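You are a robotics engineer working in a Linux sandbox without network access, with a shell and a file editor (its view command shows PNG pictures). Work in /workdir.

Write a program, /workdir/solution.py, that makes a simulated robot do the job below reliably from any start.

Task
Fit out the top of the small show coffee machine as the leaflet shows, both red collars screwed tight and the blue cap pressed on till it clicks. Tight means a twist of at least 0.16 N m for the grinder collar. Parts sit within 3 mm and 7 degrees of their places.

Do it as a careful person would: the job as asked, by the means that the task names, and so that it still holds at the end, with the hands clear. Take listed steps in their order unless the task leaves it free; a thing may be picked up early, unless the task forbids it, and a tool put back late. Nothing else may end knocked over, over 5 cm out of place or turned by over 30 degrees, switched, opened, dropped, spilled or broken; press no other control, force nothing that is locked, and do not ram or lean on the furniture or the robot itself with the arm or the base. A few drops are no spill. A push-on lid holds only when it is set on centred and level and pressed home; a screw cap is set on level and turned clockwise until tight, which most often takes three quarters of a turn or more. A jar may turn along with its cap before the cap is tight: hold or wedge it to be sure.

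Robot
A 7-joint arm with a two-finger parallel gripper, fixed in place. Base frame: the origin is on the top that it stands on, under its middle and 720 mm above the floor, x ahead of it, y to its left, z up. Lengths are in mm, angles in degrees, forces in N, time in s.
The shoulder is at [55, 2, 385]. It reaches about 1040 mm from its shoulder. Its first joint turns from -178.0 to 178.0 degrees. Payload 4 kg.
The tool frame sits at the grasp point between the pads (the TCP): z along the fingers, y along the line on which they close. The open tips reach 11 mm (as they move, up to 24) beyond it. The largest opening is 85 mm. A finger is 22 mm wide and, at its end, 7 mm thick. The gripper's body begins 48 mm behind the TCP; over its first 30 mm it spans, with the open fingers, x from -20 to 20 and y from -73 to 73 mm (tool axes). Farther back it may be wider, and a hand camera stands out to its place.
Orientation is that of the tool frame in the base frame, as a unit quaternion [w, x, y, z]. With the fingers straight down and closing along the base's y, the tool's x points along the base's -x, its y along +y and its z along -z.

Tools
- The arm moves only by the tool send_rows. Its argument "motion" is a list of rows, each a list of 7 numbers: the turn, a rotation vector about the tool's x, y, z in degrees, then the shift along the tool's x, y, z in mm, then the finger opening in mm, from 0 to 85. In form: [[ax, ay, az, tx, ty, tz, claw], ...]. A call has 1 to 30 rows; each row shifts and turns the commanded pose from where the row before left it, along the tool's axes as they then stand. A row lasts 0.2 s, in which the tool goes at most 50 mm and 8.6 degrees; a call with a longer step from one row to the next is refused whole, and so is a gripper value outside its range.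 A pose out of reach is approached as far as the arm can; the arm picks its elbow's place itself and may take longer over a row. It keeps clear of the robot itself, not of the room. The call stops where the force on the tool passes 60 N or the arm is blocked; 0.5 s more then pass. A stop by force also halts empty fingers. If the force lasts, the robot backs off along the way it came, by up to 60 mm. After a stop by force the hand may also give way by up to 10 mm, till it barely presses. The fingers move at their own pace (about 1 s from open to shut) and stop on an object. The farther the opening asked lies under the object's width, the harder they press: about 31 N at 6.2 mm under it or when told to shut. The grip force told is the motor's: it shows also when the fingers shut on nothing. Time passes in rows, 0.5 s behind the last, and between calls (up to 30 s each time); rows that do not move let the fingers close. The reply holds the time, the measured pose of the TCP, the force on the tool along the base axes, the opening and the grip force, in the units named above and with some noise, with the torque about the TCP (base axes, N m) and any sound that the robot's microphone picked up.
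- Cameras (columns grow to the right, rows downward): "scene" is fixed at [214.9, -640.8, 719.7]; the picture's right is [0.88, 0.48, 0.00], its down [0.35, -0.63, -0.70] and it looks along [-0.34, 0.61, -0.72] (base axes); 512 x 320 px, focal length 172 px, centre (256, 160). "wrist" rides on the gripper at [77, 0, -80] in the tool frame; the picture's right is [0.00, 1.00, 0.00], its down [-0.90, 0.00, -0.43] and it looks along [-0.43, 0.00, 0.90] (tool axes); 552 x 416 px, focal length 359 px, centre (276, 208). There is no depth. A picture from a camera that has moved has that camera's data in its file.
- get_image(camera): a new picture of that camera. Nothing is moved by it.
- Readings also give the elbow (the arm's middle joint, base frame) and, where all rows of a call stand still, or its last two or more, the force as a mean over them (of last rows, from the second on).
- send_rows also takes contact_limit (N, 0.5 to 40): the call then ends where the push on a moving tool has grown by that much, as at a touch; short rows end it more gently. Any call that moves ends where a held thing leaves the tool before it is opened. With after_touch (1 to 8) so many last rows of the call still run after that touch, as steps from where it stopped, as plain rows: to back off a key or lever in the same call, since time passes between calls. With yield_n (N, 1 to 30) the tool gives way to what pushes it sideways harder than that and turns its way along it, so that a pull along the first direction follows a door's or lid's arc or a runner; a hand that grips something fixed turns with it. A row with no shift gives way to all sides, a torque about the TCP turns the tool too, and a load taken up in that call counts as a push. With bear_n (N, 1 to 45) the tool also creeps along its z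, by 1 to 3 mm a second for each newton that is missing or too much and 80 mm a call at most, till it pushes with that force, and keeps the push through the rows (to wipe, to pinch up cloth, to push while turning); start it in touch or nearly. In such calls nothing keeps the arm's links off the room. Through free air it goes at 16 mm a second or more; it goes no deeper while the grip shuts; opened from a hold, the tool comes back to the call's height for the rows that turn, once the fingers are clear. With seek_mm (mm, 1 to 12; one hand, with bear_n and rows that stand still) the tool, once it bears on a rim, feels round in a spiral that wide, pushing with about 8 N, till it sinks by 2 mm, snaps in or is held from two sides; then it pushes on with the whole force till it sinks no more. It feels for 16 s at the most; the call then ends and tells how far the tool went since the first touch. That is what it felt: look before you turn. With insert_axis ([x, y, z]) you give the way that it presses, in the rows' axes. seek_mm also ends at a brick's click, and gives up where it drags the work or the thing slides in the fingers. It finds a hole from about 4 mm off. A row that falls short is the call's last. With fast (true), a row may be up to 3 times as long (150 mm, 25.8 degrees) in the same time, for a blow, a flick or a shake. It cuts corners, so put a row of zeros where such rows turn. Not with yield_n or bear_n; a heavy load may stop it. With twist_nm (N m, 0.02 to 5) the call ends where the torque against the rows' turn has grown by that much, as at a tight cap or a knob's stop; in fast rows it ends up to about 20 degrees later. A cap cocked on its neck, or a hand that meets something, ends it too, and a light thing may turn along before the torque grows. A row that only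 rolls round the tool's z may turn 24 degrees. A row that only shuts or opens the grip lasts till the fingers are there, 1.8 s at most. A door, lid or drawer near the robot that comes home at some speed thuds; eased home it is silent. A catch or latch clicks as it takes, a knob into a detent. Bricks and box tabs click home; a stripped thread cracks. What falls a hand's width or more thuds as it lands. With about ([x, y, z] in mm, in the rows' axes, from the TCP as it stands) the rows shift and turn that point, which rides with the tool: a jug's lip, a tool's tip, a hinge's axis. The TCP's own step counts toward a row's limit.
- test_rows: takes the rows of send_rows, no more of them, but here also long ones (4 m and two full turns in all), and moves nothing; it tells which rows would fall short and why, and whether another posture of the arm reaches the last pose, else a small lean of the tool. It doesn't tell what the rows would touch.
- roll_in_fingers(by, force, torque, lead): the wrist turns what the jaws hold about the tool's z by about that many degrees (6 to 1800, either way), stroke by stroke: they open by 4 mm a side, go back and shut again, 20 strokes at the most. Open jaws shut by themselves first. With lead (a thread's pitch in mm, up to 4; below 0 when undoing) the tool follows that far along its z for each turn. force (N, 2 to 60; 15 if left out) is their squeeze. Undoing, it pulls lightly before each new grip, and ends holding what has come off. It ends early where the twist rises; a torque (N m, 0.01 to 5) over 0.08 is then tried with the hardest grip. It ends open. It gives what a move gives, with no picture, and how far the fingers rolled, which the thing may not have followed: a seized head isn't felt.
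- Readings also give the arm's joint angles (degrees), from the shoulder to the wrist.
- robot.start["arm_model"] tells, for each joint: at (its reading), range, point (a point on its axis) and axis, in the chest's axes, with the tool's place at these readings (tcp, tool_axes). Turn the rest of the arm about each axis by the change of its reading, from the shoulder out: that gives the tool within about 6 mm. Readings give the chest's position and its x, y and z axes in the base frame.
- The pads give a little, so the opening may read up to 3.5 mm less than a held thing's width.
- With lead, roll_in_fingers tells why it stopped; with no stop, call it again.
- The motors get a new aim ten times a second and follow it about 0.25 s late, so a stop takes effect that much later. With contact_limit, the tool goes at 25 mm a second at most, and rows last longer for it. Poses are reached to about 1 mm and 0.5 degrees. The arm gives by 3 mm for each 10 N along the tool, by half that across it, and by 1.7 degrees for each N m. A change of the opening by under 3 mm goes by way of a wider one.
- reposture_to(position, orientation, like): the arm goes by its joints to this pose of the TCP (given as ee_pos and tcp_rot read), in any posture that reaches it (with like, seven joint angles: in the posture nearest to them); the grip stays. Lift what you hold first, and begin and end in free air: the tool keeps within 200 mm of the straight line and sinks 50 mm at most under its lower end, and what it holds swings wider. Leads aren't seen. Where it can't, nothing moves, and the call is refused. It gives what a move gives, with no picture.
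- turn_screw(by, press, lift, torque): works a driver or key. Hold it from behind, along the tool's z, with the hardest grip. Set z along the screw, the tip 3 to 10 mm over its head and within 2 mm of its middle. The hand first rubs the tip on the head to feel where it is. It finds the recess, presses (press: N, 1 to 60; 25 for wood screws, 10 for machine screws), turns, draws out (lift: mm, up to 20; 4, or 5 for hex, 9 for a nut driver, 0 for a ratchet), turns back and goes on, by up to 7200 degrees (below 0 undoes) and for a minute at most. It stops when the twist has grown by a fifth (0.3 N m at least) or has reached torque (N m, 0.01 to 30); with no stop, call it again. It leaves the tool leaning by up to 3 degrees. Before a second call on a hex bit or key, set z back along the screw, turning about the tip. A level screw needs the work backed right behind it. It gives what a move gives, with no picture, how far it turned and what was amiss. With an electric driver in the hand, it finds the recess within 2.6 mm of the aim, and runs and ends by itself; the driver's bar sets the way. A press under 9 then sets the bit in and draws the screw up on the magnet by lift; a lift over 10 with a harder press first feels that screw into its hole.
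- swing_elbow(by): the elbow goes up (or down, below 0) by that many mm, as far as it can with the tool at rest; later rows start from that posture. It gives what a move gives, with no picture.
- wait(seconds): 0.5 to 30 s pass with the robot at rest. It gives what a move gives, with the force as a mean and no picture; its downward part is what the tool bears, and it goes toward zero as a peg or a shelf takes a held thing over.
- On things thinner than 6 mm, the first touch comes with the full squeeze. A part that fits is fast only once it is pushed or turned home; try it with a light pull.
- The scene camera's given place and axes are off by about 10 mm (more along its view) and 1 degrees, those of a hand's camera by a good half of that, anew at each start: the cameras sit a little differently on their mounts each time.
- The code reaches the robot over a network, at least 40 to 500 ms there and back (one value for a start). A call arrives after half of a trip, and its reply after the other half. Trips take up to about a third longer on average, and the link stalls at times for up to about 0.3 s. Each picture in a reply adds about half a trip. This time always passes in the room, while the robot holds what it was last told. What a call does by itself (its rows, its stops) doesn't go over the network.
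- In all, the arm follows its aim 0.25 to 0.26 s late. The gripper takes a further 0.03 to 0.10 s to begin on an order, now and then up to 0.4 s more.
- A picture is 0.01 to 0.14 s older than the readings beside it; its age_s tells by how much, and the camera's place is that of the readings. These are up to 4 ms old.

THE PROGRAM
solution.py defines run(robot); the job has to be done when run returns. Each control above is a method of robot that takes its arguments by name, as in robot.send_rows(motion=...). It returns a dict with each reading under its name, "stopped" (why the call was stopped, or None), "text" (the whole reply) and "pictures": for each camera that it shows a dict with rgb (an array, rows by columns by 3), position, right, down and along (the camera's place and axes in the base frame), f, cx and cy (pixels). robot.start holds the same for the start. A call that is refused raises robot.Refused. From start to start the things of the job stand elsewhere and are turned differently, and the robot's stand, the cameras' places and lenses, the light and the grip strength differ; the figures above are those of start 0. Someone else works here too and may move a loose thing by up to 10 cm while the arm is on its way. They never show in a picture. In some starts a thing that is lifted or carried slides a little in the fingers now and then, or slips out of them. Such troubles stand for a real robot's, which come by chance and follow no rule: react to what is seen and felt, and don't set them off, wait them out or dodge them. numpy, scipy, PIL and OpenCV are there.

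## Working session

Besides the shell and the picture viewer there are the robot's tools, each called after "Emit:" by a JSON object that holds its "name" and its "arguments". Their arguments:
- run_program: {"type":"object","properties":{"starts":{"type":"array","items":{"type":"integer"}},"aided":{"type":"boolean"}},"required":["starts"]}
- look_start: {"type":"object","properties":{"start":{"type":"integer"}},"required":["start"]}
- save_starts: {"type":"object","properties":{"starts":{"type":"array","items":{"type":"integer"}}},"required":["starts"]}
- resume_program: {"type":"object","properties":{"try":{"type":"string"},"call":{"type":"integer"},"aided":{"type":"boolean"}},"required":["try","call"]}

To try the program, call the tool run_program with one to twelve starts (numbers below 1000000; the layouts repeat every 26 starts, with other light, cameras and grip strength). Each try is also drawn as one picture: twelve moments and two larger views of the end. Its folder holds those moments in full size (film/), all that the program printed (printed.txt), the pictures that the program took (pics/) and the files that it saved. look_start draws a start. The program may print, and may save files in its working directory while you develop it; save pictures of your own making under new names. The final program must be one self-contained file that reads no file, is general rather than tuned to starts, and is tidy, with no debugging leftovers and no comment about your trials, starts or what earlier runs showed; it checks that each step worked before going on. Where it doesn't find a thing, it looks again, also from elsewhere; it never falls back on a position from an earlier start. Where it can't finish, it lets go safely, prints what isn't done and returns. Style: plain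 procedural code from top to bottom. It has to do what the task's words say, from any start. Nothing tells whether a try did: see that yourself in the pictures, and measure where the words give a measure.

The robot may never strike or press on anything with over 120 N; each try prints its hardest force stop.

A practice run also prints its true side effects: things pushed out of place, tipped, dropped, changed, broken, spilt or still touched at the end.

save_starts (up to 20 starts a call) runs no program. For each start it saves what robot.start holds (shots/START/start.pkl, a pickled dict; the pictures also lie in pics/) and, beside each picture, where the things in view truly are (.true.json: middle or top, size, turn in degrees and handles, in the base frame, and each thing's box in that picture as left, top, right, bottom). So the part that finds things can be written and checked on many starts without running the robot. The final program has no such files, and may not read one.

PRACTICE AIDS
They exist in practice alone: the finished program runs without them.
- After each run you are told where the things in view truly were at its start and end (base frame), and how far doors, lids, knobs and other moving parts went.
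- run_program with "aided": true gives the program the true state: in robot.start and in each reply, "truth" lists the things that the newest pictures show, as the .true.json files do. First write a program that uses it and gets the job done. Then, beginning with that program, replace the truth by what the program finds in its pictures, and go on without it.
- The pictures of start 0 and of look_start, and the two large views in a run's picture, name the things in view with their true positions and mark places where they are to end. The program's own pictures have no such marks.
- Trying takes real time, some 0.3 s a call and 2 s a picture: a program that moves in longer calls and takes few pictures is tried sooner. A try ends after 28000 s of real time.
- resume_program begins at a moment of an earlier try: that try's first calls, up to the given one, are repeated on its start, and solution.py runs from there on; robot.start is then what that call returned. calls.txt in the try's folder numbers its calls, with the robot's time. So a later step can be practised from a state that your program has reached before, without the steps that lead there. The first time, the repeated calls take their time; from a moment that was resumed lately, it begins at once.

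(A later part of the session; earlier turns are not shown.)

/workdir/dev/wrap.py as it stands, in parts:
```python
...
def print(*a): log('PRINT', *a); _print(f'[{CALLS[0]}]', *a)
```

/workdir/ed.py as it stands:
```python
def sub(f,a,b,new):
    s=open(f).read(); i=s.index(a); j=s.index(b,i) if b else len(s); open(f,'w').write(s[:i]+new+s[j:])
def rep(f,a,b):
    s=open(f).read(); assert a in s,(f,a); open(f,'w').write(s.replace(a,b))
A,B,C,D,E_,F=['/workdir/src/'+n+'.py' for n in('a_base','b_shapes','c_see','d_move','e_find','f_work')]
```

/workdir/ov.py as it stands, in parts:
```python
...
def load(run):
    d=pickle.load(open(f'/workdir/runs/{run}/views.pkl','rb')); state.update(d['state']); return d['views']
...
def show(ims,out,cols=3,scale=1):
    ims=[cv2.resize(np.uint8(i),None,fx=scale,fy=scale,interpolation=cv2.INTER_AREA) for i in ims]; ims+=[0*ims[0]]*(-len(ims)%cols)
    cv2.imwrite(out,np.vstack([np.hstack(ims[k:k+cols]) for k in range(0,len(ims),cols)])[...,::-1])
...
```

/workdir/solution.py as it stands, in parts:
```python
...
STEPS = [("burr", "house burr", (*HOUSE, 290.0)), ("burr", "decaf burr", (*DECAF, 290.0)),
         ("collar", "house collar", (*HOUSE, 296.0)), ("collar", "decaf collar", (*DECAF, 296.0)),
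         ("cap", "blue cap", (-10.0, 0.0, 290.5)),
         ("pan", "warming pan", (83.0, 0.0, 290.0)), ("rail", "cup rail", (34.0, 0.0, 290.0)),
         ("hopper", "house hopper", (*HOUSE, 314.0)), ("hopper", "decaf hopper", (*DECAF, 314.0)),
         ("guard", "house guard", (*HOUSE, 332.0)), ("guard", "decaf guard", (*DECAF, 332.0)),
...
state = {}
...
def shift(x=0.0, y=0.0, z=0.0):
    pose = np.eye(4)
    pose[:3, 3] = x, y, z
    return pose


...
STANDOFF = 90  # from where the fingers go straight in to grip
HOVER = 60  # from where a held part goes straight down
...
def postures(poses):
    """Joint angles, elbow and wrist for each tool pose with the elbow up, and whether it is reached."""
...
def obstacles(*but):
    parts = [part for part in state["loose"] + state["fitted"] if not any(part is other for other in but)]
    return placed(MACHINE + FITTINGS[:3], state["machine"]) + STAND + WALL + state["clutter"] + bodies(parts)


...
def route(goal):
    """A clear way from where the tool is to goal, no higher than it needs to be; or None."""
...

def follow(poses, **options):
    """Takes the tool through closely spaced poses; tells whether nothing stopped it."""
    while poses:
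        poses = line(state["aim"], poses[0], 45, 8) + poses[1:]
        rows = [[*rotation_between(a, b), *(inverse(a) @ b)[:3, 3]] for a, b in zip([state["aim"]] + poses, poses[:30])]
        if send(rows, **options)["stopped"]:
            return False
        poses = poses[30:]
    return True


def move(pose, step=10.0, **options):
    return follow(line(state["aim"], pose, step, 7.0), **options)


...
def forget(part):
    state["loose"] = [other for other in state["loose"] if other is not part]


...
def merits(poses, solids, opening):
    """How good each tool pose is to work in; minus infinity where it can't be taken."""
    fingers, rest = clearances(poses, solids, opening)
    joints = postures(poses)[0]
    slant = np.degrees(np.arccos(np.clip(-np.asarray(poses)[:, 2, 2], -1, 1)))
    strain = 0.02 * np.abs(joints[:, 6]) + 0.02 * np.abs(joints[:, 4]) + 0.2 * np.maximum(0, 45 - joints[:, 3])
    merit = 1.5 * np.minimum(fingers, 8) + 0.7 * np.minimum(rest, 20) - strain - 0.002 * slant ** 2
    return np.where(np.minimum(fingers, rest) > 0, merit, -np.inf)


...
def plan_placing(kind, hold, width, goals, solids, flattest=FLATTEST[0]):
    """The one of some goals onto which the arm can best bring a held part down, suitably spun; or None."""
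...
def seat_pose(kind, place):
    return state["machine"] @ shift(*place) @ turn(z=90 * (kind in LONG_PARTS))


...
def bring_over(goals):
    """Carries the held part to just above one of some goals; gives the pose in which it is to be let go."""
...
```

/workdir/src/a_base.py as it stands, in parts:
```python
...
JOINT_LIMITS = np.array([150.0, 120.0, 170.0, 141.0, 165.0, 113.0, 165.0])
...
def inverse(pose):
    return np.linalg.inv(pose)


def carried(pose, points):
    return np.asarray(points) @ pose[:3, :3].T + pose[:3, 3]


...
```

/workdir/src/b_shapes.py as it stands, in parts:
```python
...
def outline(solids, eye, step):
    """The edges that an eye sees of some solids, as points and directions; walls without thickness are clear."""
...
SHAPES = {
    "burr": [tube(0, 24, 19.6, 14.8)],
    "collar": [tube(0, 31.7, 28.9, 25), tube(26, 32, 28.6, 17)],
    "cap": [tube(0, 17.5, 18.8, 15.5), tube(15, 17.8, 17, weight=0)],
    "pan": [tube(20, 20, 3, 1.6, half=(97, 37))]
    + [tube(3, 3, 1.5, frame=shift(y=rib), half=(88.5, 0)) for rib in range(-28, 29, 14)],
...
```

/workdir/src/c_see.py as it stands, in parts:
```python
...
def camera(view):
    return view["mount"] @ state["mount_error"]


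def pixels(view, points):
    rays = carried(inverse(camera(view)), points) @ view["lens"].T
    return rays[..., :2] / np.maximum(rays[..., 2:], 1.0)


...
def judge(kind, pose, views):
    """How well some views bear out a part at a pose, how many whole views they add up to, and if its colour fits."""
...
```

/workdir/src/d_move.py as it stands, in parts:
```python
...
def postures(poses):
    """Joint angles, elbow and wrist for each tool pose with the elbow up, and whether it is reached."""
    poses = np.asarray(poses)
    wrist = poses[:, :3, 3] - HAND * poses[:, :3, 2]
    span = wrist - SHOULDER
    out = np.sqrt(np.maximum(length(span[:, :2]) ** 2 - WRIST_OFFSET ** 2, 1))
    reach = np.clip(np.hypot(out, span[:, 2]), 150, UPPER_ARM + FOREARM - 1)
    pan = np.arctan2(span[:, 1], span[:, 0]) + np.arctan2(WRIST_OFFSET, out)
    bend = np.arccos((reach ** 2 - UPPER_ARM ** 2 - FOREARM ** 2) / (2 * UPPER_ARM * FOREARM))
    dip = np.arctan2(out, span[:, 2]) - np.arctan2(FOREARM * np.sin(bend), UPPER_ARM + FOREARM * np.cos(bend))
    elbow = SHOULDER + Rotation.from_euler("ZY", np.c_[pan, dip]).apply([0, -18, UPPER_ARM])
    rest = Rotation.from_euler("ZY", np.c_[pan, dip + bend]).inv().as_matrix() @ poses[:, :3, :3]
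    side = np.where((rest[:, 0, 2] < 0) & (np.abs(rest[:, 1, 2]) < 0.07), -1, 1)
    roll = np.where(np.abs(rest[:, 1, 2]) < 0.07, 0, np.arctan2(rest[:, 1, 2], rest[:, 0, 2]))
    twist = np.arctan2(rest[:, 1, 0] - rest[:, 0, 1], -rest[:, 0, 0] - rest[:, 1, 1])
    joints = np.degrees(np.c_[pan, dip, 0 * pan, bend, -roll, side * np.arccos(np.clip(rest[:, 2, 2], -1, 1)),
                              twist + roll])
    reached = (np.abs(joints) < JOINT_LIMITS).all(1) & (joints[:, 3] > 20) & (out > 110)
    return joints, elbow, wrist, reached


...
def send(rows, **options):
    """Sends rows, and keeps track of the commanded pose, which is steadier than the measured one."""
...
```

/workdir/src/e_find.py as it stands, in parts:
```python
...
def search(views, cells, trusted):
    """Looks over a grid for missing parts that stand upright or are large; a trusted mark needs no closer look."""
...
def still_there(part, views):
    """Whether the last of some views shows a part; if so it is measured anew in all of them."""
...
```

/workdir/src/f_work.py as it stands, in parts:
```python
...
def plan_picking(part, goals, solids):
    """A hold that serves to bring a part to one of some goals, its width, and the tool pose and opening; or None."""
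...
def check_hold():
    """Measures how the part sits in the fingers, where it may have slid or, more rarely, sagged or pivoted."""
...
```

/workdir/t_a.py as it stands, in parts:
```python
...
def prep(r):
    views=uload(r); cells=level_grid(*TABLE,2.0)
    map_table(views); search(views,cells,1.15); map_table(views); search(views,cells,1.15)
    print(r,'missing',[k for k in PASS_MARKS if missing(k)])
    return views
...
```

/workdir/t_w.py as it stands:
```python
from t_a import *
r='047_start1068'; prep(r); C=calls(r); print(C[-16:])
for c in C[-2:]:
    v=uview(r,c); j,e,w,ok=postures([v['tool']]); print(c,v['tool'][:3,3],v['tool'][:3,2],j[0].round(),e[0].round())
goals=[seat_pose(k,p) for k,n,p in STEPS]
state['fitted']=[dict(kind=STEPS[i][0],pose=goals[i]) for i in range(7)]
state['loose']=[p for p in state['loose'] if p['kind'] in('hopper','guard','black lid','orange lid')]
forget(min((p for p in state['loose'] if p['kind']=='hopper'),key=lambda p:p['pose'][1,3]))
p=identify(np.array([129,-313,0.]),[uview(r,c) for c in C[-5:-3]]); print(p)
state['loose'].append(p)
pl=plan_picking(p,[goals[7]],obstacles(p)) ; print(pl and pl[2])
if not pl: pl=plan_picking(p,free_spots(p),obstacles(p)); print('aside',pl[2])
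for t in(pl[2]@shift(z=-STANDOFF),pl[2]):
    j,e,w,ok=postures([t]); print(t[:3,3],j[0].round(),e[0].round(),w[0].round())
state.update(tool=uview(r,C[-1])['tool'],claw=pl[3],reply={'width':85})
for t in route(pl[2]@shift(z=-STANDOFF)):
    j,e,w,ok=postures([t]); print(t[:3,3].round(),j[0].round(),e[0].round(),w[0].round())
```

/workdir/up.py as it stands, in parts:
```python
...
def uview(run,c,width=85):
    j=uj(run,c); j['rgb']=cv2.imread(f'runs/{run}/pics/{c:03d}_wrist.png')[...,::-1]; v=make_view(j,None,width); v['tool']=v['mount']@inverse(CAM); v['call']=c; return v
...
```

```bash
cd /workdir && export OMP_NUM_THREADS=1 OPENBLAS_NUM_THREADS=1; python3 - <<'EOF'
import glob,re,pickle,numpy as np
s=pickle.load(open(sorted(glob.glob('shots/*/start.pkl'))[0],'rb')); 
print([j['range'] for j in s['arm_model']['joints']] if 'joints' in s['arm_model'] else s['arm_model'])
R=[]
for f in sorted(glob.glob('runs/0[234]*/log.txt')):
    for l in open(f):
        m=re.search(r'^   \.(\d+) \S+ (\S*) send.*q\[([^\]]*)\]',l)
        if m: R.append((f.split('/')[1],m[1],m[2],np.array(m[3].split(),float)))
Q=np.array([r[3] for r in R]); print(len(Q))
for lo,hi in((0,110),(110,120),(120,125),(125,130),(130,133),(133,135),(135,137),(137,138),(138,139),(139,140),(140,141),(141,150)):
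    m=(Q[:,3]>=lo)&(Q[:,3]<hi)
    if m.any():
        d=np.abs(np.sin(np.radians(Q[m,2]))*np.sin(np.radians(Q[m,1])))
        print(lo,hi,m.sum(),np.degrees(np.arcsin(np.percentile(d,[50,90,99,100]))).round())
for r in R:
    if r[3][3]>=139 : print(*r)
EOF
```

```text
{'at': [-114.08, -27.69, -71.43, 86.75, -26.72, 101.39, -140.79], 'range': [[-175.0, 175.0], [-126.0, 126.0], [-175.0, 175.0], [2.0, 145.0], [-175.0, 175.0], [-117.0, 117.0], [-175.0, 175.0]], 'point': [[60.0, 0.0, -128.3], [55.1, 2.2, 0.0], [89.2, 94.0, 186.3], [133.1, 187.3, 369.8], [295.5, 62.3, 408.2], [376.1, -3.1, 429.2], [376.3, -3.0, 261.7]], 'axis': [[0.0, 0.0, 1.0], [0.913, -0.408, 0.0], [-0.1896, -0.4242, -0.8855], [0.6332, 0.6365, -0.4404], [-0.76, 0.6191, -0.1978], [0.6316, 0.7753, 0.0003], [-0.0004, 0.0, 1.0]], 'slides': [False, False, False, False, False, False, False], 'tcp': [376.3, -3.0, 119.7], 'tool_axes': [[-1.0, -0.0007, -0.0004], [-0.0007, 1.0, 0.0], [0.0004, 0.0, -1.0]]}
26329
0 110 13603 [ 2. 10. 20. 49.]
110 120 6117 [ 1.  5. 13. 45.]
120 125 2605 [ 1.  6. 13. 39.]
125 130 2187 [ 2.  5. 13. 50.]
130 133 674 [ 1.  6. 20. 48.]
133 135 558 [ 4. 11. 15. 50.]
135 137 245 [ 2. 11. 18. 50.]
137 138 95 [ 2.  7. 12. 17.]
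138 139 65 [ 2.  8. 40. 50.]
139 140 71 [ 2.  7.  9. 13.]
140 141 94 [ 1.  6. 13. 16.]
141 150 15 [ 6. 21. 25. 25.]
020_start37 297 fit/put_on/pick/look_at/travel [ 69. -17.  -9. 139.  -8.  33.  11.]
020_start37 300 fit/put_on/pick/go_to/travel [ 95.   3.   7. 140.  -1.  25.   5.]
020_start37 315 fit/put_on/pick/look_at/travel [ 54. -17. -12. 139. -10.  33.  12.]
020_start37 318 fit/put_on/pick/go_to/travel [ 84.   3.   8. 139.  -1.  25.   5.]
020_start40 300 fit/put_on/pick/look_at/travel [ 76. -19.  -5. 140.  -5.  34.   7.]
020_start41 294 fit/put_on/pick/look_at/travel [ 69. -17.  -1. 139.  -1.  33.   2.]
020_start41 296 fit/put_on/pick/go_to/travel [ 71.   4.  -4. 139.   0.  26.   4.]
020_start42 458 fit/put_on/pick/look_at/travel [ 56. -18.  -9. 140.  -9.  33.  12.]
020_start42 611 find/survey/explore/look_at/travel [-33. -32.  54. 141.  54.  48. -65.]
020_start42 665 find/survey/explore/look_at/travel [-33. -32.  54. 141.  54.  49. -64.]
020_start43 289 fit/put_on/pick/look_at/travel [ 51. -17. -13. 139. -13.  34.  16.]
020_start43 292 fit/put_on/pick/go_to/travel [ 84.   3.   8. 139.  -2.  25.   6.]
020_start44 347 fit/put_on/pick/move [ 64.  38.   0. 139.   5.   3.   2.]
020_start44 349 fit/put_on/pick/set_fingers [ 64.  38.   0. 139.   5.   3.   2.]
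020_start46 50 fit/put_on/pick/go_to/travel [-37.  32.   7. 139. -23.  10.   6.]
020_start46 52 fit/put_on/pick/move [-43.  43.  -2. 140. -24.  -3.   6.]
020_start46 54 fit/put_on/pick/move [-44.  45.  -4. 140. -24.  -6.   6.]
020_start46 55 fit/put_on/pick/move [-47.  51.  -6. 139. -23. -11.   6.]
020_start46 57 fit/put_on/pick/set_fingers [-47.  51.  -6. 139. -23. -11.   6.]
020_start46 58 fit/put_on/pick/move [-37.  32.   7. 139. -22.  10.   5.]
020_start47 107 fit/put_on/pick/look_at/travel [ 81. -12.  -8. 139.  -4.  38.   6.]
020_start47 113 fit/put_on/pick/move [ 90.  44.  -2. 139.  11.   5. -12.]
020_start47 115 fit/put_on/pick/move [ 90.  45.  -2. 139.  11.   3. -12.]
020_start47 116 fit/put_on/pick/move [ 93.  51.   0. 139.  10.  -2. -13.]
020_start47 118 fit/put_on/pick/set_fingers [ 93.  51.   0. 139.  10.  -2. -13.]
020_start50 341 fit/put_on/pick/move [-36.  31.   8. 140. -24.  10.  27.]
020_start50 343 fit/put_on/pick/move [-37.  32.   7. 140. -25.   8.  27.]
020_start50 344 fit/put_on/pick/move [-41.  38.   2. 140. -25.   2.  28.]
020_start50 346 fit/put_on/pick/set_fingers [-41.  38.   2. 140. -25.   2.  28.]
021_start3 50 survey/explore/examine/look_at/travel [-103.   -8.  -32.  139.   -2.   44.  -43.]
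021_start3 53 survey/explore/examine/look_at/travel [-59.  -8.   6. 140.   7.  44. -57.]
021_start3 55 survey/explore/examine/look_at/travel [-59.  -8.   6. 140.   7.  44. -55.]
021_start3 57 survey/explore/examine/look_at/travel [-59.  -8.   6. 140.   7.  44. -56.]
021_start42 360 fit/put_on/pick/sight/look_at/travel [ 61. -19.  -7. 140.  -5.  34.   7.]
021_start47 297 persist/fit/put_on/pick/move [-53.  31.   8. 140. -22.  10.  32.]
021_start47 299 persist/fit/put_on/pick/move [-54.  32.   7. 140. -23.   9.  32.]
021_start47 300 persist/fit/put_on/pick/move [-58.  38.   0. 140. -24.   1.  33.]
021_start47 302 persist/fit/put_on/pick/set_fingers [-58.  38.   0. 140. -24.   1.  33.]
021_start50 675 persist/fit/put_on/pick/move [-37.  31.   7. 139. -19.  11.  21.]
021_start50 677 persist/fit/put_on/pick/move [-38.  32.   5. 140. -19.   8.  22.]
021_start50 678 persist/fit/put_on/pick/move [-42.  38.   0. 140. -20.   1.  22.]
021_start50 680 persist/fit/put_on/pick/set_fingers [-42.  38.   0. 140. -20.   1.  22.]
023_start13 884 set_aside/pick/sight/look_at/travel [ 75.  19. -20. 140.   6.  26. -51.]
023_start13 921 set_aside/pick/sight/look_at/travel [ 75.  20. -20. 139.   7.  26. -52.]
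023_start13 958 set_aside/pick/sight/look_at/travel [ 75.  20. -21. 139.   8.  26. -53.]
023_start13 1028 fit/put_on/pick/sight/look_at/travel [ 72.  20. -23. 139.   8.  27. -52.]
023_start13 1103 set_aside/pick/sight/look_at/travel [ 74.  19. -21. 139.   7.  26. -51.]
023_start13 1140 set_aside/pick/sight/look_at/travel [ 76.  19. -20. 140.   7.  26. -52.]
023_start13 1178 set_aside/pick/sight/look_at/travel [ 74.  19. -21. 139.   7.  26. -51.]
023_start13 1215 set_aside/pick/sight/look_at/travel [ 74.  19. -21. 139.   7.  26. -51.]
023_start13 1289 fit/put_on/pick/sight/look_at/travel [ 72.  20. -22. 139.   7.  27. -52.]
023_start3 68 explore/examine/look_twice/look_at/travel [-68.  -7.  -2. 140.   5.  44. -53.]
023_start3 447 drag_out/look_over/look_twice/look_at/travel [-42.   5.  12. 140.  25.  33. -95.]
023_start3 520 fit/put_on/pick/sight/look_at/travel [-29.  -9.  28. 141.  40.  34. -73.]
023_start3 522 persist/fit/put_on/pick/go_to/travel [-41.  10.  31. 140.  14.  18.  -2.]
023_start3 634 explore/examine/look_twice/look_at/travel [  81.   18.   -5.  139.   66.   27. -127.]
023_start3 853 fit/put_on/pick/sight/look_at/travel [ 70.  -8.  -5. 140.  -4.  23.   6.]
023_start3 855 set_aside/pick/sight/look_at/travel [ 70.  -8.  -7. 140.  -3.  24.   4.]
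023_start55 136 explore/examine/look_twice/look_at/travel [-90.  19.  13. 139. -22.  36. -15.]
025_start107 54 explore/examine/look_twice/look_at/travel [-54.  -8.  10. 140.   6.  44. -38.]
025_start107 407 persist/fit/put_on/pick/move [ 71.  31.   0. 140.   0.   9. -11.]
025_start107 409 persist/fit/put_on/pick/move [ 71.  32.   0. 140.   0.   8. -11.]
025_start107 410 persist/fit/put_on/pick/move [ 70.  38.   0. 140.   1.   2. -10.]
025_start107 412 persist/fit/put_on/pick/set_fingers [ 70.  38.   0. 140.   1.   2. -10.]
025_start108 291 persist/fit/put_on/pick/move [-48.  31.   0. 139.   0.  10.  18.]
025_start108 293 persist/fit/put_on/pick/move [-49.  32.   0. 139.   0.   8.  19.]
025_start108 294 persist/fit/put_on/pick/move [-48.  38.   0. 139.   0.   3.  18.]
025_start108 296 persist/fit/put_on/pick/set_fingers [-48.  38.   0. 139.   0.   3.  18.]
025_start109 104 fit/put_on/pick/sight/look_at/travel [ 27.  -8. -14. 140.  -7.  22.   8.]
025_start109 350 fit/put_on/pick/sight/look_at/travel [ 58. -18.   0. 140.   0.  33.   0.]
025_start109 352 persist/fit/put_on/pick/go_to/travel [ 54.   5.   3. 139.  -1.  25.   4.]
025_start117 58 explore/examine/look_twice/look_at/travel [ 63.  14. -22. 139. -19.  18.  68.]
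025_start117 284 fit/put_on/pick/sight/look_at/travel [-15. -16.  14. 139.  32.  43. -67.]
025_start117 286 persist/fit/put_on/pick/go_to/travel [-20.   4.  32. 139.  12.  29. -26.]
025_start123 296 set_down/examine/look_twice/look_at/travel [   4.   19.   31.  141.   50.   16. -109.]
025_start124 50 persist/fit/put_on/pick/go_to/travel [-36.  32.   9. 139. -28.  11.  11.]
025_start124 53 persist/fit/put_on/pick/move [-42.  44.   0. 140.   0.  -4. -18.]
025_start124 55 persist/fit/put_on/pick/move [-42.  45.   0. 140.   0.  -5. -18.]
025_start124 56 persist/fit/put_on/pick/move [-43.  51.   0. 140.   0. -11. -17.]
025_start124 58 persist/fit/put_on/pick/set_fingers [-43.  51.   0. 140.   0. -11. -17.]
025_start124 59 persist/fit/put_on/pick/move [-43.  32.   0. 139.   0.  10. -17.]
025_start126 293 fit/put_on/pick/sight/look_at/travel [ 68. -18.   0. 140.   0.  33.   0.]
025_start126 295 persist/fit/put_on/pick/go_to/travel [ 70.   4.  -4. 139.   1.  25.  -1.]
025_start128 284 fit/put_on/pick/sight/look_at/travel [-20.  -8.  35. 139.  15.  23. -15.]
025_start128 632 fit/put_on/pick/sight/look_at/travel [ -9. -19.  -2. 140.  24.  43. -60.]
025_start128 639 persist/fit/put_on/pick/move [-42.  31.   0. 140.  -2.  10.   4.]
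025_start128 641 persist/fit/put_on/pick/move [-42.  32.   0. 140.  -2.   8.   4.]
025_start128 642 persist/fit/put_on/pick/move [-43.  38.   0. 140.  -2.   2.   4.]
025_start128 644 persist/fit/put_on/pick/set_fingers [-43.  38.   0. 140.  -2.   2.   4.]
025_start129 309 explore/examine/look_twice/look_at/travel [-58.  19.   7. 140.  -6.  36.   1.]
025_start129 311 explore/examine/look_twice/look_at/travel [-54.  -2.   8. 139.   0.  48.  -8.]
025_start129 403 explore/examine/look_twice/look_at/travel [-22.  20.  42. 140.  37.  14. -95.]
025_start129 411 explore/examine/look_twice/look_at/travel [-78.  14.   2. 139.  -3.  32. -10.]
025_start129 413 explore/examine/look_twice/look_at/travel [-73.  14. -10. 139.   7.  32.   5.]
025_start129 604 explore/examine/look_twice/look_at/travel [-53.  14.  33. 140. -15.  34.   6.]
025_start129 607 explore/examine/look_twice/look_at/travel [-72.  14. -10. 139.   7.  33.   4.]
025_start129 609 explore/examine/look_twice/look_at/travel [-54.  15.   8. 140.  24.  24. -46.]
025_start129 610 explore/examine/look_twice/look_at/travel [-24.  20.  39. 140.  38.  14. -96.]
025_start129 790 explore/examine/look_twice/look_at/travel [-70.  14.  10. 140.  -6.  31.  -5.]
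025_start129 792 explore/examine/look_twice/look_at/travel [-62.  13.   0. 139.   2.  33.  10.]
025_start129 794 explore/examine/look_twice/look_at/travel [-42.  16.  20. 140.  16.  22. -38.]
025_start129 795 explore/examine/look_twice/look_at/travel [-18.  22.  48. 140.  23.  12. -80.]
025_start129 970 explore/examine/look_twice/look_at/travel [-62.  14.  20. 139.  -9.  33.  -2.]
025_start129 972 explore/examine/look_twice/look_at/travel [-55.  14.   9. 140.  -2.  32.  16.]
025_start129 1002 explore/examine/look_twice/look_at/travel [ -25.   20.   36.  140.   43.   14. -102.]
025_start129 1159 explore/examine/look_twice/look_at/travel [-64.  14.  20. 140. -10.  32.  -1.]
025_start129 1161 explore/examine/look_twice/look_at/travel [-57.  14.  10. 139.  -2.  33.  16.]
025_start129 1190 explore/examine/look_twice/look_at/travel [-23.  19.  40. 141.  40.  15. -97.]
025_start37 173 fit/put_on/pick/sight/look_at/travel [ 54.  -8. -14. 140.  -8.  24.   9.]
025_start37 175 reachable/set_aside/pick/sight/look_at/travel [ 53.  -8. -14. 140.  -7.  24.   8.]
025_start37 177 it/put_on/make_reachable/drag_out/set_fingers [ 54.  -8. -13. 140.  -8.  24.   9.]
025_start37 361 fit/put_on/pick/sight/look_at/travel [ 76. -18.  -4. 139.  -4.  34.   6.]
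025_start37 364 persist/fit/put_on/pick/go_to/travel [ 88.   4.  11. 139.  -2.  25.   6.]
031_start117 475 fit/put_on/pick/sight/look_at/travel [ 75.  -4. -11. 140.  -8.   9.   9.]
031_start117 481 persist/fit/put_on/pick/go_to/travel [ 55.  34. -24. 139. -31.  -7.   0.]
031_start117 484 persist/fit/put_on/pick/move [  84.   43.   13.  140. -133.   28.   98.]
031_start128 137 fit/put_on/pick/sight/look_at/travel [-13.  -9.  40. 139.  18.  24. -18.]
031_start128 304 fit/put_on/pick/sight/look_at/travel [  7. -19.   8. 141.  31.  45. -68.]
031_start128 310 persist/fit/put_on/pick/move [-36.  30.   9. 140. -24.  11.  27.]
031_start128 312 persist/fit/put_on/pick/move [-37.  32.   7. 140. -25.   9.  27.]
031_start128 313 persist/fit/put_on/pick/move [-41.  38.   1. 140. -26.   2.  28.]
031_start128 315 persist/fit/put_on/pick/set_fingers [-41.  38.   1. 140. -26.   2.  28.]
031_start128 330 fit/put_on/pick/sight/look_at/travel [ 82. -19.  -2. 141.  -2.  34.   3.]
031_start128 369 fit/put_on/pick/sight/look_at/travel [ 66. -20. -11. 141. -13.  34.  16.]
031_start128 408 fit/put_on/pick/sight/look_at/travel [ 65. -20. -13. 140. -12.  35.  14.]
031_start128 447 fit/put_on/pick/sight/look_at/travel [ 72. -20.  -8. 140.  -8.  35.  10.]
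031_start129 426 fit/put_on/pick/sight/look_at/travel [ 69.   4. -10. 139.  20.   2. -20.]
031_start131 101 fit/put_on/pick/sight/look_at/travel [ 33.  -5.   1. 139.   0.  22.   0.]
031_start131 171 explore/examine/look_twice/look_at/travel [  86.   20.   34.  140.   43.   16. -102.]
031_start131 402 fit/put_on/pick/sight/look_at/travel [ 31. -18.   4. 140. -24.  41.  58.]
031_start131 407 persist/fit/put_on/pick/move [ 58.  31.  -3. 140.  11.  10.  -2.]
031_start131 409 persist/fit/put_on/pick/move [ 58.  32.  -3. 140.  11.   8.  -2.]
031_start131 410 persist/fit/put_on/pick/move [ 61.  38.   0. 141.  11.   1.  -2.]
031_start131 412 persist/fit/put_on/pick/set_fingers [ 60.  38.  -1. 140.  11.   2.  -2.]
031_start137 371 fit/put_on/pick/sight/look_at/travel [ 55.   0. -16. 139.  -2.   5.   2.]
031_start137 373 reachable/set_aside/pick/sight/look_at/travel [ 55.   0. -15. 139.   0.   5.   0.]
031_start140 300 fit/put_on/pick/sight/look_at/travel [ -2. -19.  14. 140.  33.  47. -71.]
031_start140 307 persist/fit/put_on/pick/move [-34.  31.   0. 139.  -1.  10.   6.]
031_start140 309 persist/fit/put_on/pick/move [-35.  32.   0. 140.  -1.   8.   6.]
031_start140 310 persist/fit/put_on/pick/move [-34.  38.   0. 140.  -1.   2.   6.]
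031_start140 312 persist/fit/put_on/pick/set_fingers [-34.  38.   0. 140.  -1.   2.   6.]
031_start144 306 fit/put_on/pick/sight/look_at/travel [-11. -17.   9. 140.  30.  43. -66.]
031_start144 308 persist/fit/put_on/pick/go_to/travel [-15.   2.  27. 140.  15.  29. -29.]
031_start144 332 fit/put_on/pick/sight/look_at/travel [ 77. -19.  -4. 141.  -4.  33.   6.]
031_start145 56 fit/put_on/pick/sight/look_at/travel [ -5.  -5.  28. 139.   7.  21.  -6.]
031_start145 300 fit/put_on/pick/sight/look_at/travel [-23. -17.   3. 139.  27.  42. -62.]
031_start145 302 persist/fit/put_on/pick/go_to/travel [-27.   3.  18. 140.  16.  29. -34.]
031_start145 326 fit/put_on/pick/sight/look_at/travel [ 68. -17.  -2. 140.  -1.  32.   2.]
031_start146 312 fit/put_on/pick/sight/look_at/travel [ 60. -18.  -7. 140.  -6.  33.   7.]
037_start156 293 persist/fit/put_on/pick/move [-57.  38.   0. 139.   0.   2.   8.]
037_start156 294 persist/fit/put_on/pick/set_fingers [-58.  38.   0. 139.   0.   2.   8.]
037_start159 79 explore/examine/look_twice/look_at/travel [-50.  12.  30. 141.  -7.  25. -28.]
037_start159 82 explore/examine/look_twice/look_at/travel [-88.  12. -16. 140.   4.  24.  14.]
037_start159 88 persist/fit/put_on/pick/move [-83.  45.  -4. 139.   1.   4. -21.]
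037_start159 90 persist/fit/put_on/pick/move [-82.  45.  -4. 140.   0.   2. -21.]
037_start159 91 persist/fit/put_on/pick/move [-81.  51.  -4. 140.   0.  -4. -21.]
037_start159 92 persist/fit/put_on/pick/set_fingers [-81.  51.  -4. 140.   0.  -4. -21.]
037_start159 362 persist/fit/put_on/pick/move [ 70.  30.  -1. 140.   2.  10. -12.]
037_start159 364 persist/fit/put_on/pick/move [ 70.  32.  -1. 140.   2.   8. -12.]
037_start159 365 persist/fit/put_on/pick/move [ 70.  38.   0. 140.   2.   2. -12.]
037_start159 366 persist/fit/put_on/pick/set_fingers [ 70.  38.   0. 140.   2.   2. -12.]
037_start167 341 fit/put_on/pick/sight/look_at/travel [ 76. -18.  -5. 139.  -4.  33.   5.]
037_start173 323 explore/examine/look_twice/look_at/travel [  -1.   20.   35.  141.   33.   26. -120.]
037_start173 341 persist/fit/put_on/pick/move [-27.  39.  13. 140.  53.  22. -82.]
037_start173 342 persist/fit/put_on/pick/move [-24.  45.  22. 141.  60.  12. -88.]
037_start173 343 persist/fit/put_on/pick/set_fingers [-23.  45.  22. 141.  60.  12. -88.]
037_start173 364 fit/put_on/pick/sight/look_at/travel [ 67. -17.  -3. 139.  -4.  33.   5.]
037_start173 400 fit/put_on/pick/sight/look_at/travel [ 66. -16.  -1. 139.  -2.  33.   3.]
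037_start174 394 fit/put_on/pick/sight/look_at/travel [ 56. -17. -13. 139.  17.  38. -48.]
037_start174 403 persist/fit/put_on/pick/move [ 69.  32.   6. 139. -20.   9.  26.]
037_start174 404 persist/fit/put_on/pick/move [ 65.  38.   2. 139. -21.   3.  27.]
037_start174 405 persist/fit/put_on/pick/set_fingers [ 65.  38.   2. 139. -21.   3.  27.]
037_start177 316 persist/fit/put_on/pick/move [-58.  31.   1. 140.  -2.  10.  11.]
037_start177 466 fit/put_on/pick/sight/look_at/travel [ 71.   3. -13. 140.  17.   2. -16.]
037_start180 308 fit/put_on/pick/sight/look_at/travel [  4. -19.   6. 141.  30.  45. -67.]
037_start180 314 persist/fit/put_on/pick/move [-42.  31.   0. 139.  -1.  10.   3.]
037_start180 316 persist/fit/put_on/pick/move [-42.  32.   0. 140.  -1.   8.   3.]
037_start180 317 persist/fit/put_on/pick/move [-42.  38.   0. 140.  -1.   2.   3.]
037_start180 318 persist/fit/put_on/pick/set_fingers [-42.  38.   0. 140.  -1.   2.   3.]
042_start1017 57 explore/examine/look_twice/look_at/travel [-83.  20.  22. 139. -26.  38. -10.]
```

```bash
cd /workdir && export OMP_NUM_THREADS=1 OPENBLAS_NUM_THREADS=1; cat >> t_w.py <<'EOF'
import base64,zlib
forget(p); state['held']=dict(p,hold=pl[0],width=2.2); state['tool']=pl[2]@shift(z=-STANDOFF); state['claw']=0; state['reply']={'width':2}
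g=plan_placing('hopper',pl[0],2.2,[goals[7]],obstacles()); print('carry')
for t in route(shift(z=HOVER)@g@pl[0])[:14]:
    j,e,w,ok=postures([t]); print(t[:3,3].round(),j[0].round(),e[0].round(),w[0].round())
open('dev/s68.py','w').write('import pickle,base64,zlib\nS=pickle.loads(zlib.decompress(base64.b64decode(%r)))\n'%base64.b64encode(zlib.compress(pickle.dumps(state))))
EOF
python3 t_w.py | tail -15; cat > dev/p68.py <<'EOF'
np.set_printoptions(precision=1,suppress=True,linewidth=200)
_note=note
def note(r):
    _note(r); j,e,w,ok=postures([state['tool']])
    print(state['tool'][:3,3].round(),'J',np.array(r['joint angles']).round(),'model',j[0].round(),'elbow',np.array(r['elbow']).round(),e[0].round(),(r['stopped'] or '')[:60]); return r
def run(robot):
    state.update(S); state.update(robot=robot, sounds="")
    note(robot.start); t=state['tool']
    move(t@shift(z=-STANDOFF))
    try: bring_over([seat_pose('hopper',STEPS[7][2])])
    except RuntimeError as e: print(e)
EOF
cat src/*.py dev/s68.py dev/p68.py > solution.py
```

```text
carry
[ 130. -264.  191.] [ -91.   22.   -0.  137.  -41.   30. -114.] [  39. -155.  776.] [  30. -270.  483.]
[ 138. -262.  206.] [ -90.   19.   -0.  136.  -37.   32. -119.] [  43. -137.  783.] [  38. -271.  498.]
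[ 132. -262.  212.] [ -88.   17.   -0.  135.  -32.   33. -124.] [  45. -125.  787.] [  43. -271.  508.]
[ 127. -262.  219.] [ -87.   16.   -0.  134.  -27.   34. -128.] [  47. -114.  790.] [  48. -272.  518.]
[ 121. -262.  227.] [ -86.   14.   -0.  133.  -22.   36. -133.] [  48. -103.  793.] [  53. -272.  528.]
[ 116. -262.  235.] [ -85.   12.   -0.  133.  -18.   37. -137.] [ 49. -92. 796.] [  58. -272.  538.]
[ 110. -263.  243.] [ -84.   11.   -0.  132.  -14.   39. -140.] [ 50. -81. 798.] [  63. -272.  548.]
[ 104. -264.  251.] [ -83.   10.   -0.  131.  -11.   41. -143.] [ 50. -71. 800.] [  67. -272.  558.]
[ 101. -268.  279.] [ -83.    6.   -0.  127.   -8.   47. -146.] [ 47. -47. 803.] [  68. -275.  587.]
[  97. -271.  308.] [ -83.    3.   -0.  124.   -7.   54. -147.] [ 45. -28. 805.] [  68. -277.  616.]
[  93. -275.  336.] [ -83.    1.   -0.  120.   -6.   60. -148.] [ 43. -12. 806.] [  68. -280.  644.]
[  90. -279.  364.] [ -83.   -0.   -0.  115.   -5.   65. -149.] [ 42.   1. 806.] [  68. -283.  673.]
[  86. -282.  393.] [ -83.   -2.   -0.  111.   -0.   71. -154.] [ 41.  10. 806.] [  68. -286.  701.]
[  83. -286.  421.] [ -84.   -2.   -0.  106.   -0.   76. -153.] [ 40.  15. 805.] [  68. -289.  730.]
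```

Emit:
{"name": "resume_program", "arguments": {"try": "047_start1068", "call": 341}}

```text
start 1068: the program ran to its end; ended at 856 s after 2 calls; force stops 0; side effects: top hopper house is still touched; picture: runs/049_start1068/film.png
truly, at the start (base frame, mm): cup rail middle [497.0, 382.0, 29.0], turned 92.0 degrees; house lid middle [361.0, -550.0, 15.0], turned 14.0 degrees; ring burr middle [390.0, 406.0, 12.0], turned 4.0 degrees; empty bean hopper middle [193.0, 287.0, 43.0], turned -127.0 degrees; finger guard middle [391.0, 263.0, 28.0], turned 167.0 degrees; decaf lid middle [158.0, 582.0, 15.0], turned -115.0 degrees; grinder collar middle [324.0, 559.0, 16.0], turned 17.0 degrees
truly, at the end (base frame, mm): cup warming pan middle [410.0, 49.0, 300.0], turned -90.0 degrees; cup rail middle [361.0, 50.0, 319.0], turned 90.0 degrees; empty bean hopper middle [141.0, -310.0, 154.0], turned -58.0 degrees; finger guard middle [275.0, -439.0, 28.0], turned 177.0 degrees; house lid middle [361.0, -550.0, 15.0], turned 14.0 degrees; ring burr middle [237.0, 122.0, 302.0], turned -7.0 degrees; empty bean hopper middle [193.0, 287.0, 43.0], turned -127.0 degrees; finger guard middle [391.0, 263.0, 28.0], turned 167.0 degrees; decaf lid middle [158.0, 582.0, 15.0], turned -115.0 degrees; tablet chute cap middle [317.0, 50.0, 300.0], turned 83.0 degrees; grinder collar middle [237.0, -22.0, 312.0], turned 107.0 degrees; grinder collar middle [237.0, 122.0, 312.0], turned -2.0 degrees; leaflet middle [9.0, -418.0, 133.0], turned 109.0 degrees
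[ 152. -265.   91.] J [-119.   50.  -38.  139.  -83.  -10.  -70.] model [-86.  42.  -0. 140. -98.  19. -60.] elbow [-104. -276.  657.] [  59. -282.  698.] 
[ 144. -264.  143.] J [-132.   46.  -56.  138. -122.  -22.  -33.] model [-88.  31.  -0. 139. -62.  21. -95.] elbow [-147. -217.  680.] [  51. -217.  746.] stopped in row 7: the arm was blocked (upper arm on somethin
[ 160. -260.  204.] J [-138.   43.  -74.  134. -136.  -36.  -24.] model [ -83.   19.   -0.  136.  -35.   31. -123.] elbow [-159. -181.  697.] [  59. -137.  783.] stopped in row 5: the arm was blocked (upper arm on somethin
the arm was stopped on its way (stopped in row 5: the arm was blocked (upper arm on something outside); the commanded pose is now the measured one)
```

```bash
cd /workdir && cat > e1.py <<'EOF'
from ed import *
rep(D,'''def follow(poses, **options):
    """Takes the tool through closely spaced poses; tells whether nothing stopped it."""
    while poses:
''','''def raise_elbow():
    """Swings the elbow back up if it has sagged to one side; the tool stays where it is."""
    sag = postures([state["tool"]])[1][0, 2] - state["reply"]["elbow"][2]
    if sag > 20:
        with suppress(state["robot"].Refused):
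            note(state["robot"].swing_elbow(by=float(sag)))


def follow(poses, **options):
    """Takes the tool through closely spaced poses; tells whether nothing stopped it."""
    while poses:
        raise_elbow()
''')
EOF
python3 e1.py; cat src/*.py dev/s68.py dev/p68.py > solution.py
```

```text
(no output)
```

Emit:
{"name": "resume_program", "arguments": {"try": "047_start1068", "call": 341}}

```text
start 1068: the program ran to its end; ended at 876 s after 10 calls; force stops 0; side effects: top hopper house is still touched; picture: runs/050_start1068/film.png
truly, at the start (base frame, mm): cup rail middle [497.0, 382.0, 29.0], turned 92.0 degrees; house lid middle [361.0, -550.0, 15.0], turned 14.0 degrees; ring burr middle [390.0, 406.0, 12.0], turned 4.0 degrees; empty bean hopper middle [193.0, 287.0, 43.0], turned -127.0 degrees; finger guard middle [391.0, 263.0, 28.0], turned 167.0 degrees; decaf lid middle [158.0, 582.0, 15.0], turned -115.0 degrees; grinder collar middle [324.0, 559.0, 16.0], turned 17.0 degrees
truly, at the end (base frame, mm): cup warming pan middle [410.0, 49.0, 300.0], turned -90.0 degrees; cup rail middle [361.0, 50.0, 319.0], turned 90.0 degrees; ring burr middle [236.0, -22.0, 302.0], turned -148.0 degrees; empty bean hopper middle [237.0, -24.0, 417.0], turned -119.0 degrees; house lid middle [361.0, -550.0, 15.0], turned 14.0 degrees; ring burr middle [237.0, 122.0, 302.0], turned -7.0 degrees; empty bean hopper middle [193.0, 287.0, 43.0], turned -127.0 degrees; finger guard middle [391.0, 263.0, 28.0], turned 167.0 degrees; decaf lid middle [158.0, 582.0, 15.0], turned -115.0 degrees; tablet chute cap middle [317.0, 50.0, 300.0], turned 83.0 degrees; grinder collar middle [237.0, -22.0, 312.0], turned 107.0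 degrees; grinder collar middle [237.0, 122.0, 312.0], turned -2.0 degrees
[ 152. -265.   91.] J [-119.   50.  -38.  139.  -83.  -10.  -70.] model [-86.  42.  -0. 140. -98.  19. -60.] elbow [-104. -276.  657.] [  59. -282.  698.] 
[ 152. -265.   91.] J [-114.   47.  -30.  140.  -69.   -3.  -84.] model [-86.  42.  -0. 140. -98.  19. -60.] elbow [ -70. -277.  675.] [  59. -282.  698.] 
[ 124. -265.  175.] J [ -94.   24.    4.  138.  -45.   29. -104.] model [ -92.   25.   -0.  138.  -46.   27. -109.] elbow [  42. -173.  765.] [  34. -174.  768.] 
[  95. -274.  338.] J [ -72.    1.   16.  120.   -6.   61. -144.] model [ -83.    1.   -0.  119.   -6.   60. -149.] elbow [ 56.  -8. 806.] [ 43. -10. 806.] 
[  81. -300.  534.] J [ -68.   -2.   18.   85.    0.   97. -122.] model [ -81.   -1.   -0.   85.   -0.   97. -126.] elbow [ 50.  10. 805.] [ 41.   8. 806.] 
[ 114. -295.  534.] J [-61.  -2.  17.  85.   1.  97. -52.] model [-74.  -2.  -0.  85.  -0.  97. -56.] elbow [ 47.  13. 806.] [ 39.   9. 806.] 
[ 149. -288.  535.] J [-55.  -2.  18.  85.   0.  97.  18.] model [-68.  -2.  -0.  85.  -0.  97.  14.] elbow [ 45.   7. 807.] [ 39.   5. 806.] 
[ 178. -275.  536.] J [-49.  -2.  18.  85.   0.  98.  89.] model [-62.  -2.  -0.  84.  -0.  98.  84.] elbow [ 48.   6. 804.] [ 39.   2. 806.] 
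[ 237. -183.  485.] J [-45.  -4.  18.  98. -14.  94. 120.] model [-59.  -4.  -0.  98. -15.  93. 116.] elbow [ 34.  16. 806.] [ 31.  13. 805.] 
[275. -66. 464.] J [-46.  -8.  21. 119. -34.  91. 123.] model [-65.  -7.  -0. 118. -38.  90. 122.] elbow [ 13.  40. 801.] [ 21.  40. 802.]
```

```bash
cd /workdir && cat > e1.py <<'EOF'
from ed import *
rep(D,'''    sag = postures([state["tool"]])[1][0, 2] - state["reply"]["elbow"][2]
    if sag > 20:
        with suppress(state["robot"].Refused):
            note(state["robot"].swing_elbow(by=float(sag)))
''','''    if postures([state["tool"]])[1][0, 2] - state["reply"]["elbow"][2] > 20:
        with suppress(state["robot"].Refused):
            note(state["robot"].swing_elbow(by=200))
''')
rep(F,'''    strain = 0.02 * np.abs(joints[:, 6]) + 0.02 * np.abs(joints[:, 4]) + 0.2 * np.maximum(0, 45 - joints[:, 3])
''','''    strain = 0.02 * np.abs(joints[:, 6]) + 0.02 * np.abs(joints[:, 4]) + 0.2 * np.maximum(0, 45 - joints[:, 3])
    # Rather than bend a nearly straight wrist sideways, the arm lets its elbow stray.
    strain += 0.15 * np.maximum(0, np.abs(joints[:, 4]) - 50) * np.clip(2.5 - np.abs(joints[:, 5]) / 16, 0, 1)
''')
EOF
python3 e1.py; cat src/*.py dev/s68.py dev/p68.py > solution.py; export OMP_NUM_THREADS=1 OPENBLAS_NUM_THREADS=1; sed '/^import base64/,$d' t_w.py > t_w2.py; python3 t_w2.py | sed -n '9,15p'
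```

```text
[[  -0.3     0.85    0.43  151.09]
 [   0.95    0.31    0.06 -272.29]
 [  -0.08    0.42   -0.9    97.1 ]
 [   0.      0.      0.      1.  ]]
[ 112.73 -277.31  178.36] [-100.   29.   -0.  132.  -44.   36. -111.] [   6. -194.  755.] [ -19. -295.  458.]
[ 151.09 -272.29   97.1 ] [-93.  43.  -0. 136. -78.  26. -80.] [  26. -288.  691.] [  19. -290.  377.]
[ 135. -268.  134.] [-92.  34.  -0. 138. -64.  23. -92.] [  35. -233.  735.] [  28. -277.  424.]
```

Emit:
{"name": "resume_program", "arguments": {"try": "047_start1068", "call": 341}}

```text
start 1068: the program ran to its end; ended at 876 s after 10 calls; force stops 0; side effects: top hopper house is still touched; picture: runs/051_start1068/film.png
truly, at the start (base frame, mm): cup rail middle [497.0, 382.0, 29.0], turned 92.0 degrees; house lid middle [361.0, -550.0, 15.0], turned 14.0 degrees; ring burr middle [390.0, 406.0, 12.0], turned 4.0 degrees; empty bean hopper middle [193.0, 287.0, 43.0], turned -127.0 degrees; finger guard middle [391.0, 263.0, 28.0], turned 167.0 degrees; decaf lid middle [158.0, 582.0, 15.0], turned -115.0 degrees; grinder collar middle [324.0, 559.0, 16.0], turned 17.0 degrees
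truly, at the end (base frame, mm): cup warming pan middle [410.0, 49.0, 300.0], turned -90.0 degrees; cup rail middle [361.0, 50.0, 319.0], turned 90.0 degrees; ring burr middle [236.0, -22.0, 302.0], turned -148.0 degrees; empty bean hopper middle [238.0, -23.0, 417.0], turned -119.0 degrees; house lid middle [361.0, -550.0, 15.0], turned 14.0 degrees; ring burr middle [237.0, 122.0, 302.0], turned -7.0 degrees; empty bean hopper middle [193.0, 287.0, 43.0], turned -127.0 degrees; finger guard middle [391.0, 263.0, 28.0], turned 167.0 degrees; decaf lid middle [158.0, 582.0, 15.0], turned -115.0 degrees; tablet chute cap middle [317.0, 50.0, 300.0], turned 83.0 degrees; grinder collar middle [237.0, -22.0, 312.0], turned 107.0 degrees; grinder collar middle [237.0, 122.0, 312.0], turned -2.0 degrees
[ 152. -265.   91.] J [-119.   50.  -38.  139.  -83.  -10.  -70.] model [-86.  42.  -0. 140. -98.  19. -60.] elbow [-104. -276.  657.] [  59. -282.  698.] 
[ 152. -264.   91.] J [-114.   47.  -30.  140.  -70.   -3.  -82.] model [-86.  42.  -0. 141. -98.  19. -60.] elbow [ -72. -277.  674.] [  59. -282.  698.] 
[ 123. -266.  175.] J [ -93.   24.    6.  138.  -46.   30. -103.] model [ -93.   25.   -0.  138.  -46.   27. -109.] elbow [  47. -174.  765.] [  34. -174.  768.] 
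[  94. -274.  338.] J [ -70.    1.   18.  120.   -6.   60. -144.] model [ -83.    1.   -0.  119.   -6.   60. -149.] elbow [ 56.  -8. 806.] [ 43.  -9. 806.] 
[  81. -301.  533.] J [ -66.   -2.   19.   85.    1.   97. -122.] model [ -81.   -2.   -0.   85.   -0.   97. -126.] elbow [ 49.  11. 805.] [ 40.   8. 806.] 
[ 114. -295.  535.] J [-60.  -2.  19.  85.   0.  97. -52.] model [-75.  -2.  -0.  85.  -0.  97. -56.] elbow [ 47.  12. 806.] [ 39.   8. 806.] 
[ 148. -287.  534.] J [-53.  -2.  19.  85.   1.  97.  18.] model [-68.  -2.  -0.  85.  -0.  97.  14.] elbow [ 45.   5. 807.] [ 39.   3. 806.] 
[ 179. -276.  535.] J [-47.  -2.  19.  85.   1.  97.  89.] model [-62.  -2.  -0.  85.  -0.  97.  84.] elbow [ 47.   6. 804.] [ 38.   3. 806.] 
[ 237. -183.  487.] J [-44.  -4.  19.  98. -14.  94. 119.] model [-59.  -4.  -0.  98. -15.  93. 116.] elbow [ 33.  15. 806.] [ 31.  13. 805.] 
[276. -65. 464.] J [-45.  -9.  22. 119. -34.  91. 123.] model [-65.  -7.  -0. 118. -38.  90. 122.] elbow [ 11.  40. 800.] [ 21.  41. 802.]
```

```bash
cd /workdir && cat > e1.py <<'EOF'
from ed import *
rep(F,'''    # Rather than bend a nearly straight wrist sideways, the arm lets its elbow stray.
    strain += 0.15 * np.maximum(0, np.abs(joints[:, 4]) - 50) * np.clip(2.5 - np.abs(joints[:, 5]) / 16, 0, 1)
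''','')
rep(D,'''    reached = (np.abs(joints) < JOINT_LIMITS).all(1) & (joints[:, 3] > 20) & (out > 110)
''','''    # Rather than bend a nearly straight wrist sideways, the arm lets its elbow sag.
    toward_wall = (np.abs(joints[:, 4]) > 65) & (np.abs(joints[:, 5]) < 35) & (poses[:, 0, 2] > 0) & (elbow[:, 0] < 90)
    reached = (np.abs(joints) < JOINT_LIMITS).all(1) & (joints[:, 3] > 20) & (out > 110) & ~toward_wall
''')
EOF
python3 e1.py; export OMP_NUM_THREADS=1 OPENBLAS_NUM_THREADS=1; python3 t_w2.py | sed -n '9,15p'
cat > t_r3.py <<'EOF'
from t_a import *
import ov
G=ov.__dict__
r='047_start1063'; prep(r)
goals=[seat_pose(k,p) for k,n,p in STEPS]; g=goals[6]
state['fitted']=[dict(kind=STEPS[i][0],pose=goals[i]) for i in range(6)]
state['loose']=[p for p in state['loose'] if p['kind'] in('rail','hopper','guard','black lid','orange lid')]
p=next(p for p in state['loose'] if p['kind']=='rail'); print(p['pose'][:3,3]); still_there(p,[uview(r,316)]); print(p['pose'][:3,3],p['mark'])
pl=plan_picking(p,[g],obstacles(p)); print(pl[0],pl[2])
V=[uview(r,316)]
for c in(320,322,325):
    V.append(uview(r,c,32)); still_there(p,V); print(c,p['pose'][:3,3],p['pose'][:2,0],p['mark'],[round(judge('rail',p['pose'],[v])[0],2) for v in V])
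print(inverse(p['pose'])@V[-1]['tool'])
hold=pl[0]; v=uview(r,334,10); state['held']=dict(p,hold=hold,width=10); state['tool']=v['tool']; G['take_view']=lambda:v
P0=v['tool']@inverse(hold); check_hold(); P=v['tool']@inverse(state['held']['hold']); print(inverse(g)@P0,inverse(g)@P,judge('rail',P0,[v]),judge('rail',P,[v]))
ims=[]
for X,v in((p['pose'],V[-1]),(P0,v),(P,v)):
    im=np.uint8(255*(v['rgb']/255)**.6).copy()
    for q in pixels(v,carried(X,outline(SHAPES['rail'],carried(inverse(X),camera(v)[:3,3]),3)[0])): cv2.circle(im,tuple(np.int32(q)),0,(0,255,0),-1)
    ims.append(im[:330,80:380])
show(ims,'pics/a.png',3,2)
EOF
python3 t_r3.py
```

```text
None
aside [[   0.48   -0.82   -0.3   154.  ]
 [  -0.52   -0.54    0.66 -348.52]
 [  -0.71   -0.16   -0.69   28.8 ]
 [   0.      0.      0.      1.  ]]
[ 180.75 -407.95   90.87] [-69.  74.  -0.  55.  -0.  97.  17.] [ 190. -383.  503.] [ 273. -612.  304.]
[ 154.   -348.52   28.8 ] [-69.  74.  -0.  71.  -0.  81.  17.] [ 188. -384.  501.] [ 246. -553.  242.]
047_start1063 missing []
[349.78 229.26   0.  ]
[348.84 230.17   0.  ] 1.876738753340815
[[ 0.99  0.   -0.14 65.43]
 [-0.09 -0.78 -0.62  6.42]
 [-0.11  0.63 -0.77 59.92]
 [ 0.    0.    0.    1.  ]] [[  0.99   0.09  -0.07 413.09]
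 [  0.03  -0.77  -0.64 244.11]
 [ -0.11   0.63  -0.77  59.92]
 [  0.     0.     0.     1.  ]]
320 [349.04 230.05   0.  ] [0.99 0.11] 1.9497342053930595 [np.float64(0.68), np.float64(0.74)]
322 [349.1  229.91   0.  ] [0.99 0.11] 1.9919426305906247 [np.float64(0.68), np.float64(0.75), np.float64(0.79)]
325 [349.3  229.93   0.  ] [0.99 0.11] 1.9829703291549 [np.float64(0.67), np.float64(0.74), np.float64(0.79), np.float64(0.78)]
[[ 0.99  0.01 -0.14 64.52]
 [-0.08 -0.78 -0.62  7.15]
 [-0.11  0.63 -0.77 59.56]
 [ 0.    0.    0.    1.  ]]
[[-1.   -0.   -0.    0.46]
 [ 0.   -1.   -0.    0.9 ]
 [-0.   -0.    1.   60.56]
 [ 0.    0.    0.    1.  ]] [[-1.   -0.04  0.03 -1.14]
 [ 0.04 -1.   -0.01 -2.12]
 [ 0.03 -0.01  1.   57.81]
 [ 0.    0.    0.    1.  ]] (np.float64(0.30782679960671233), np.float64(0.15187842987176833), np.True_) (np.float64(0.747019514377125), np.float64(0.15956844254308564), np.True_)
```

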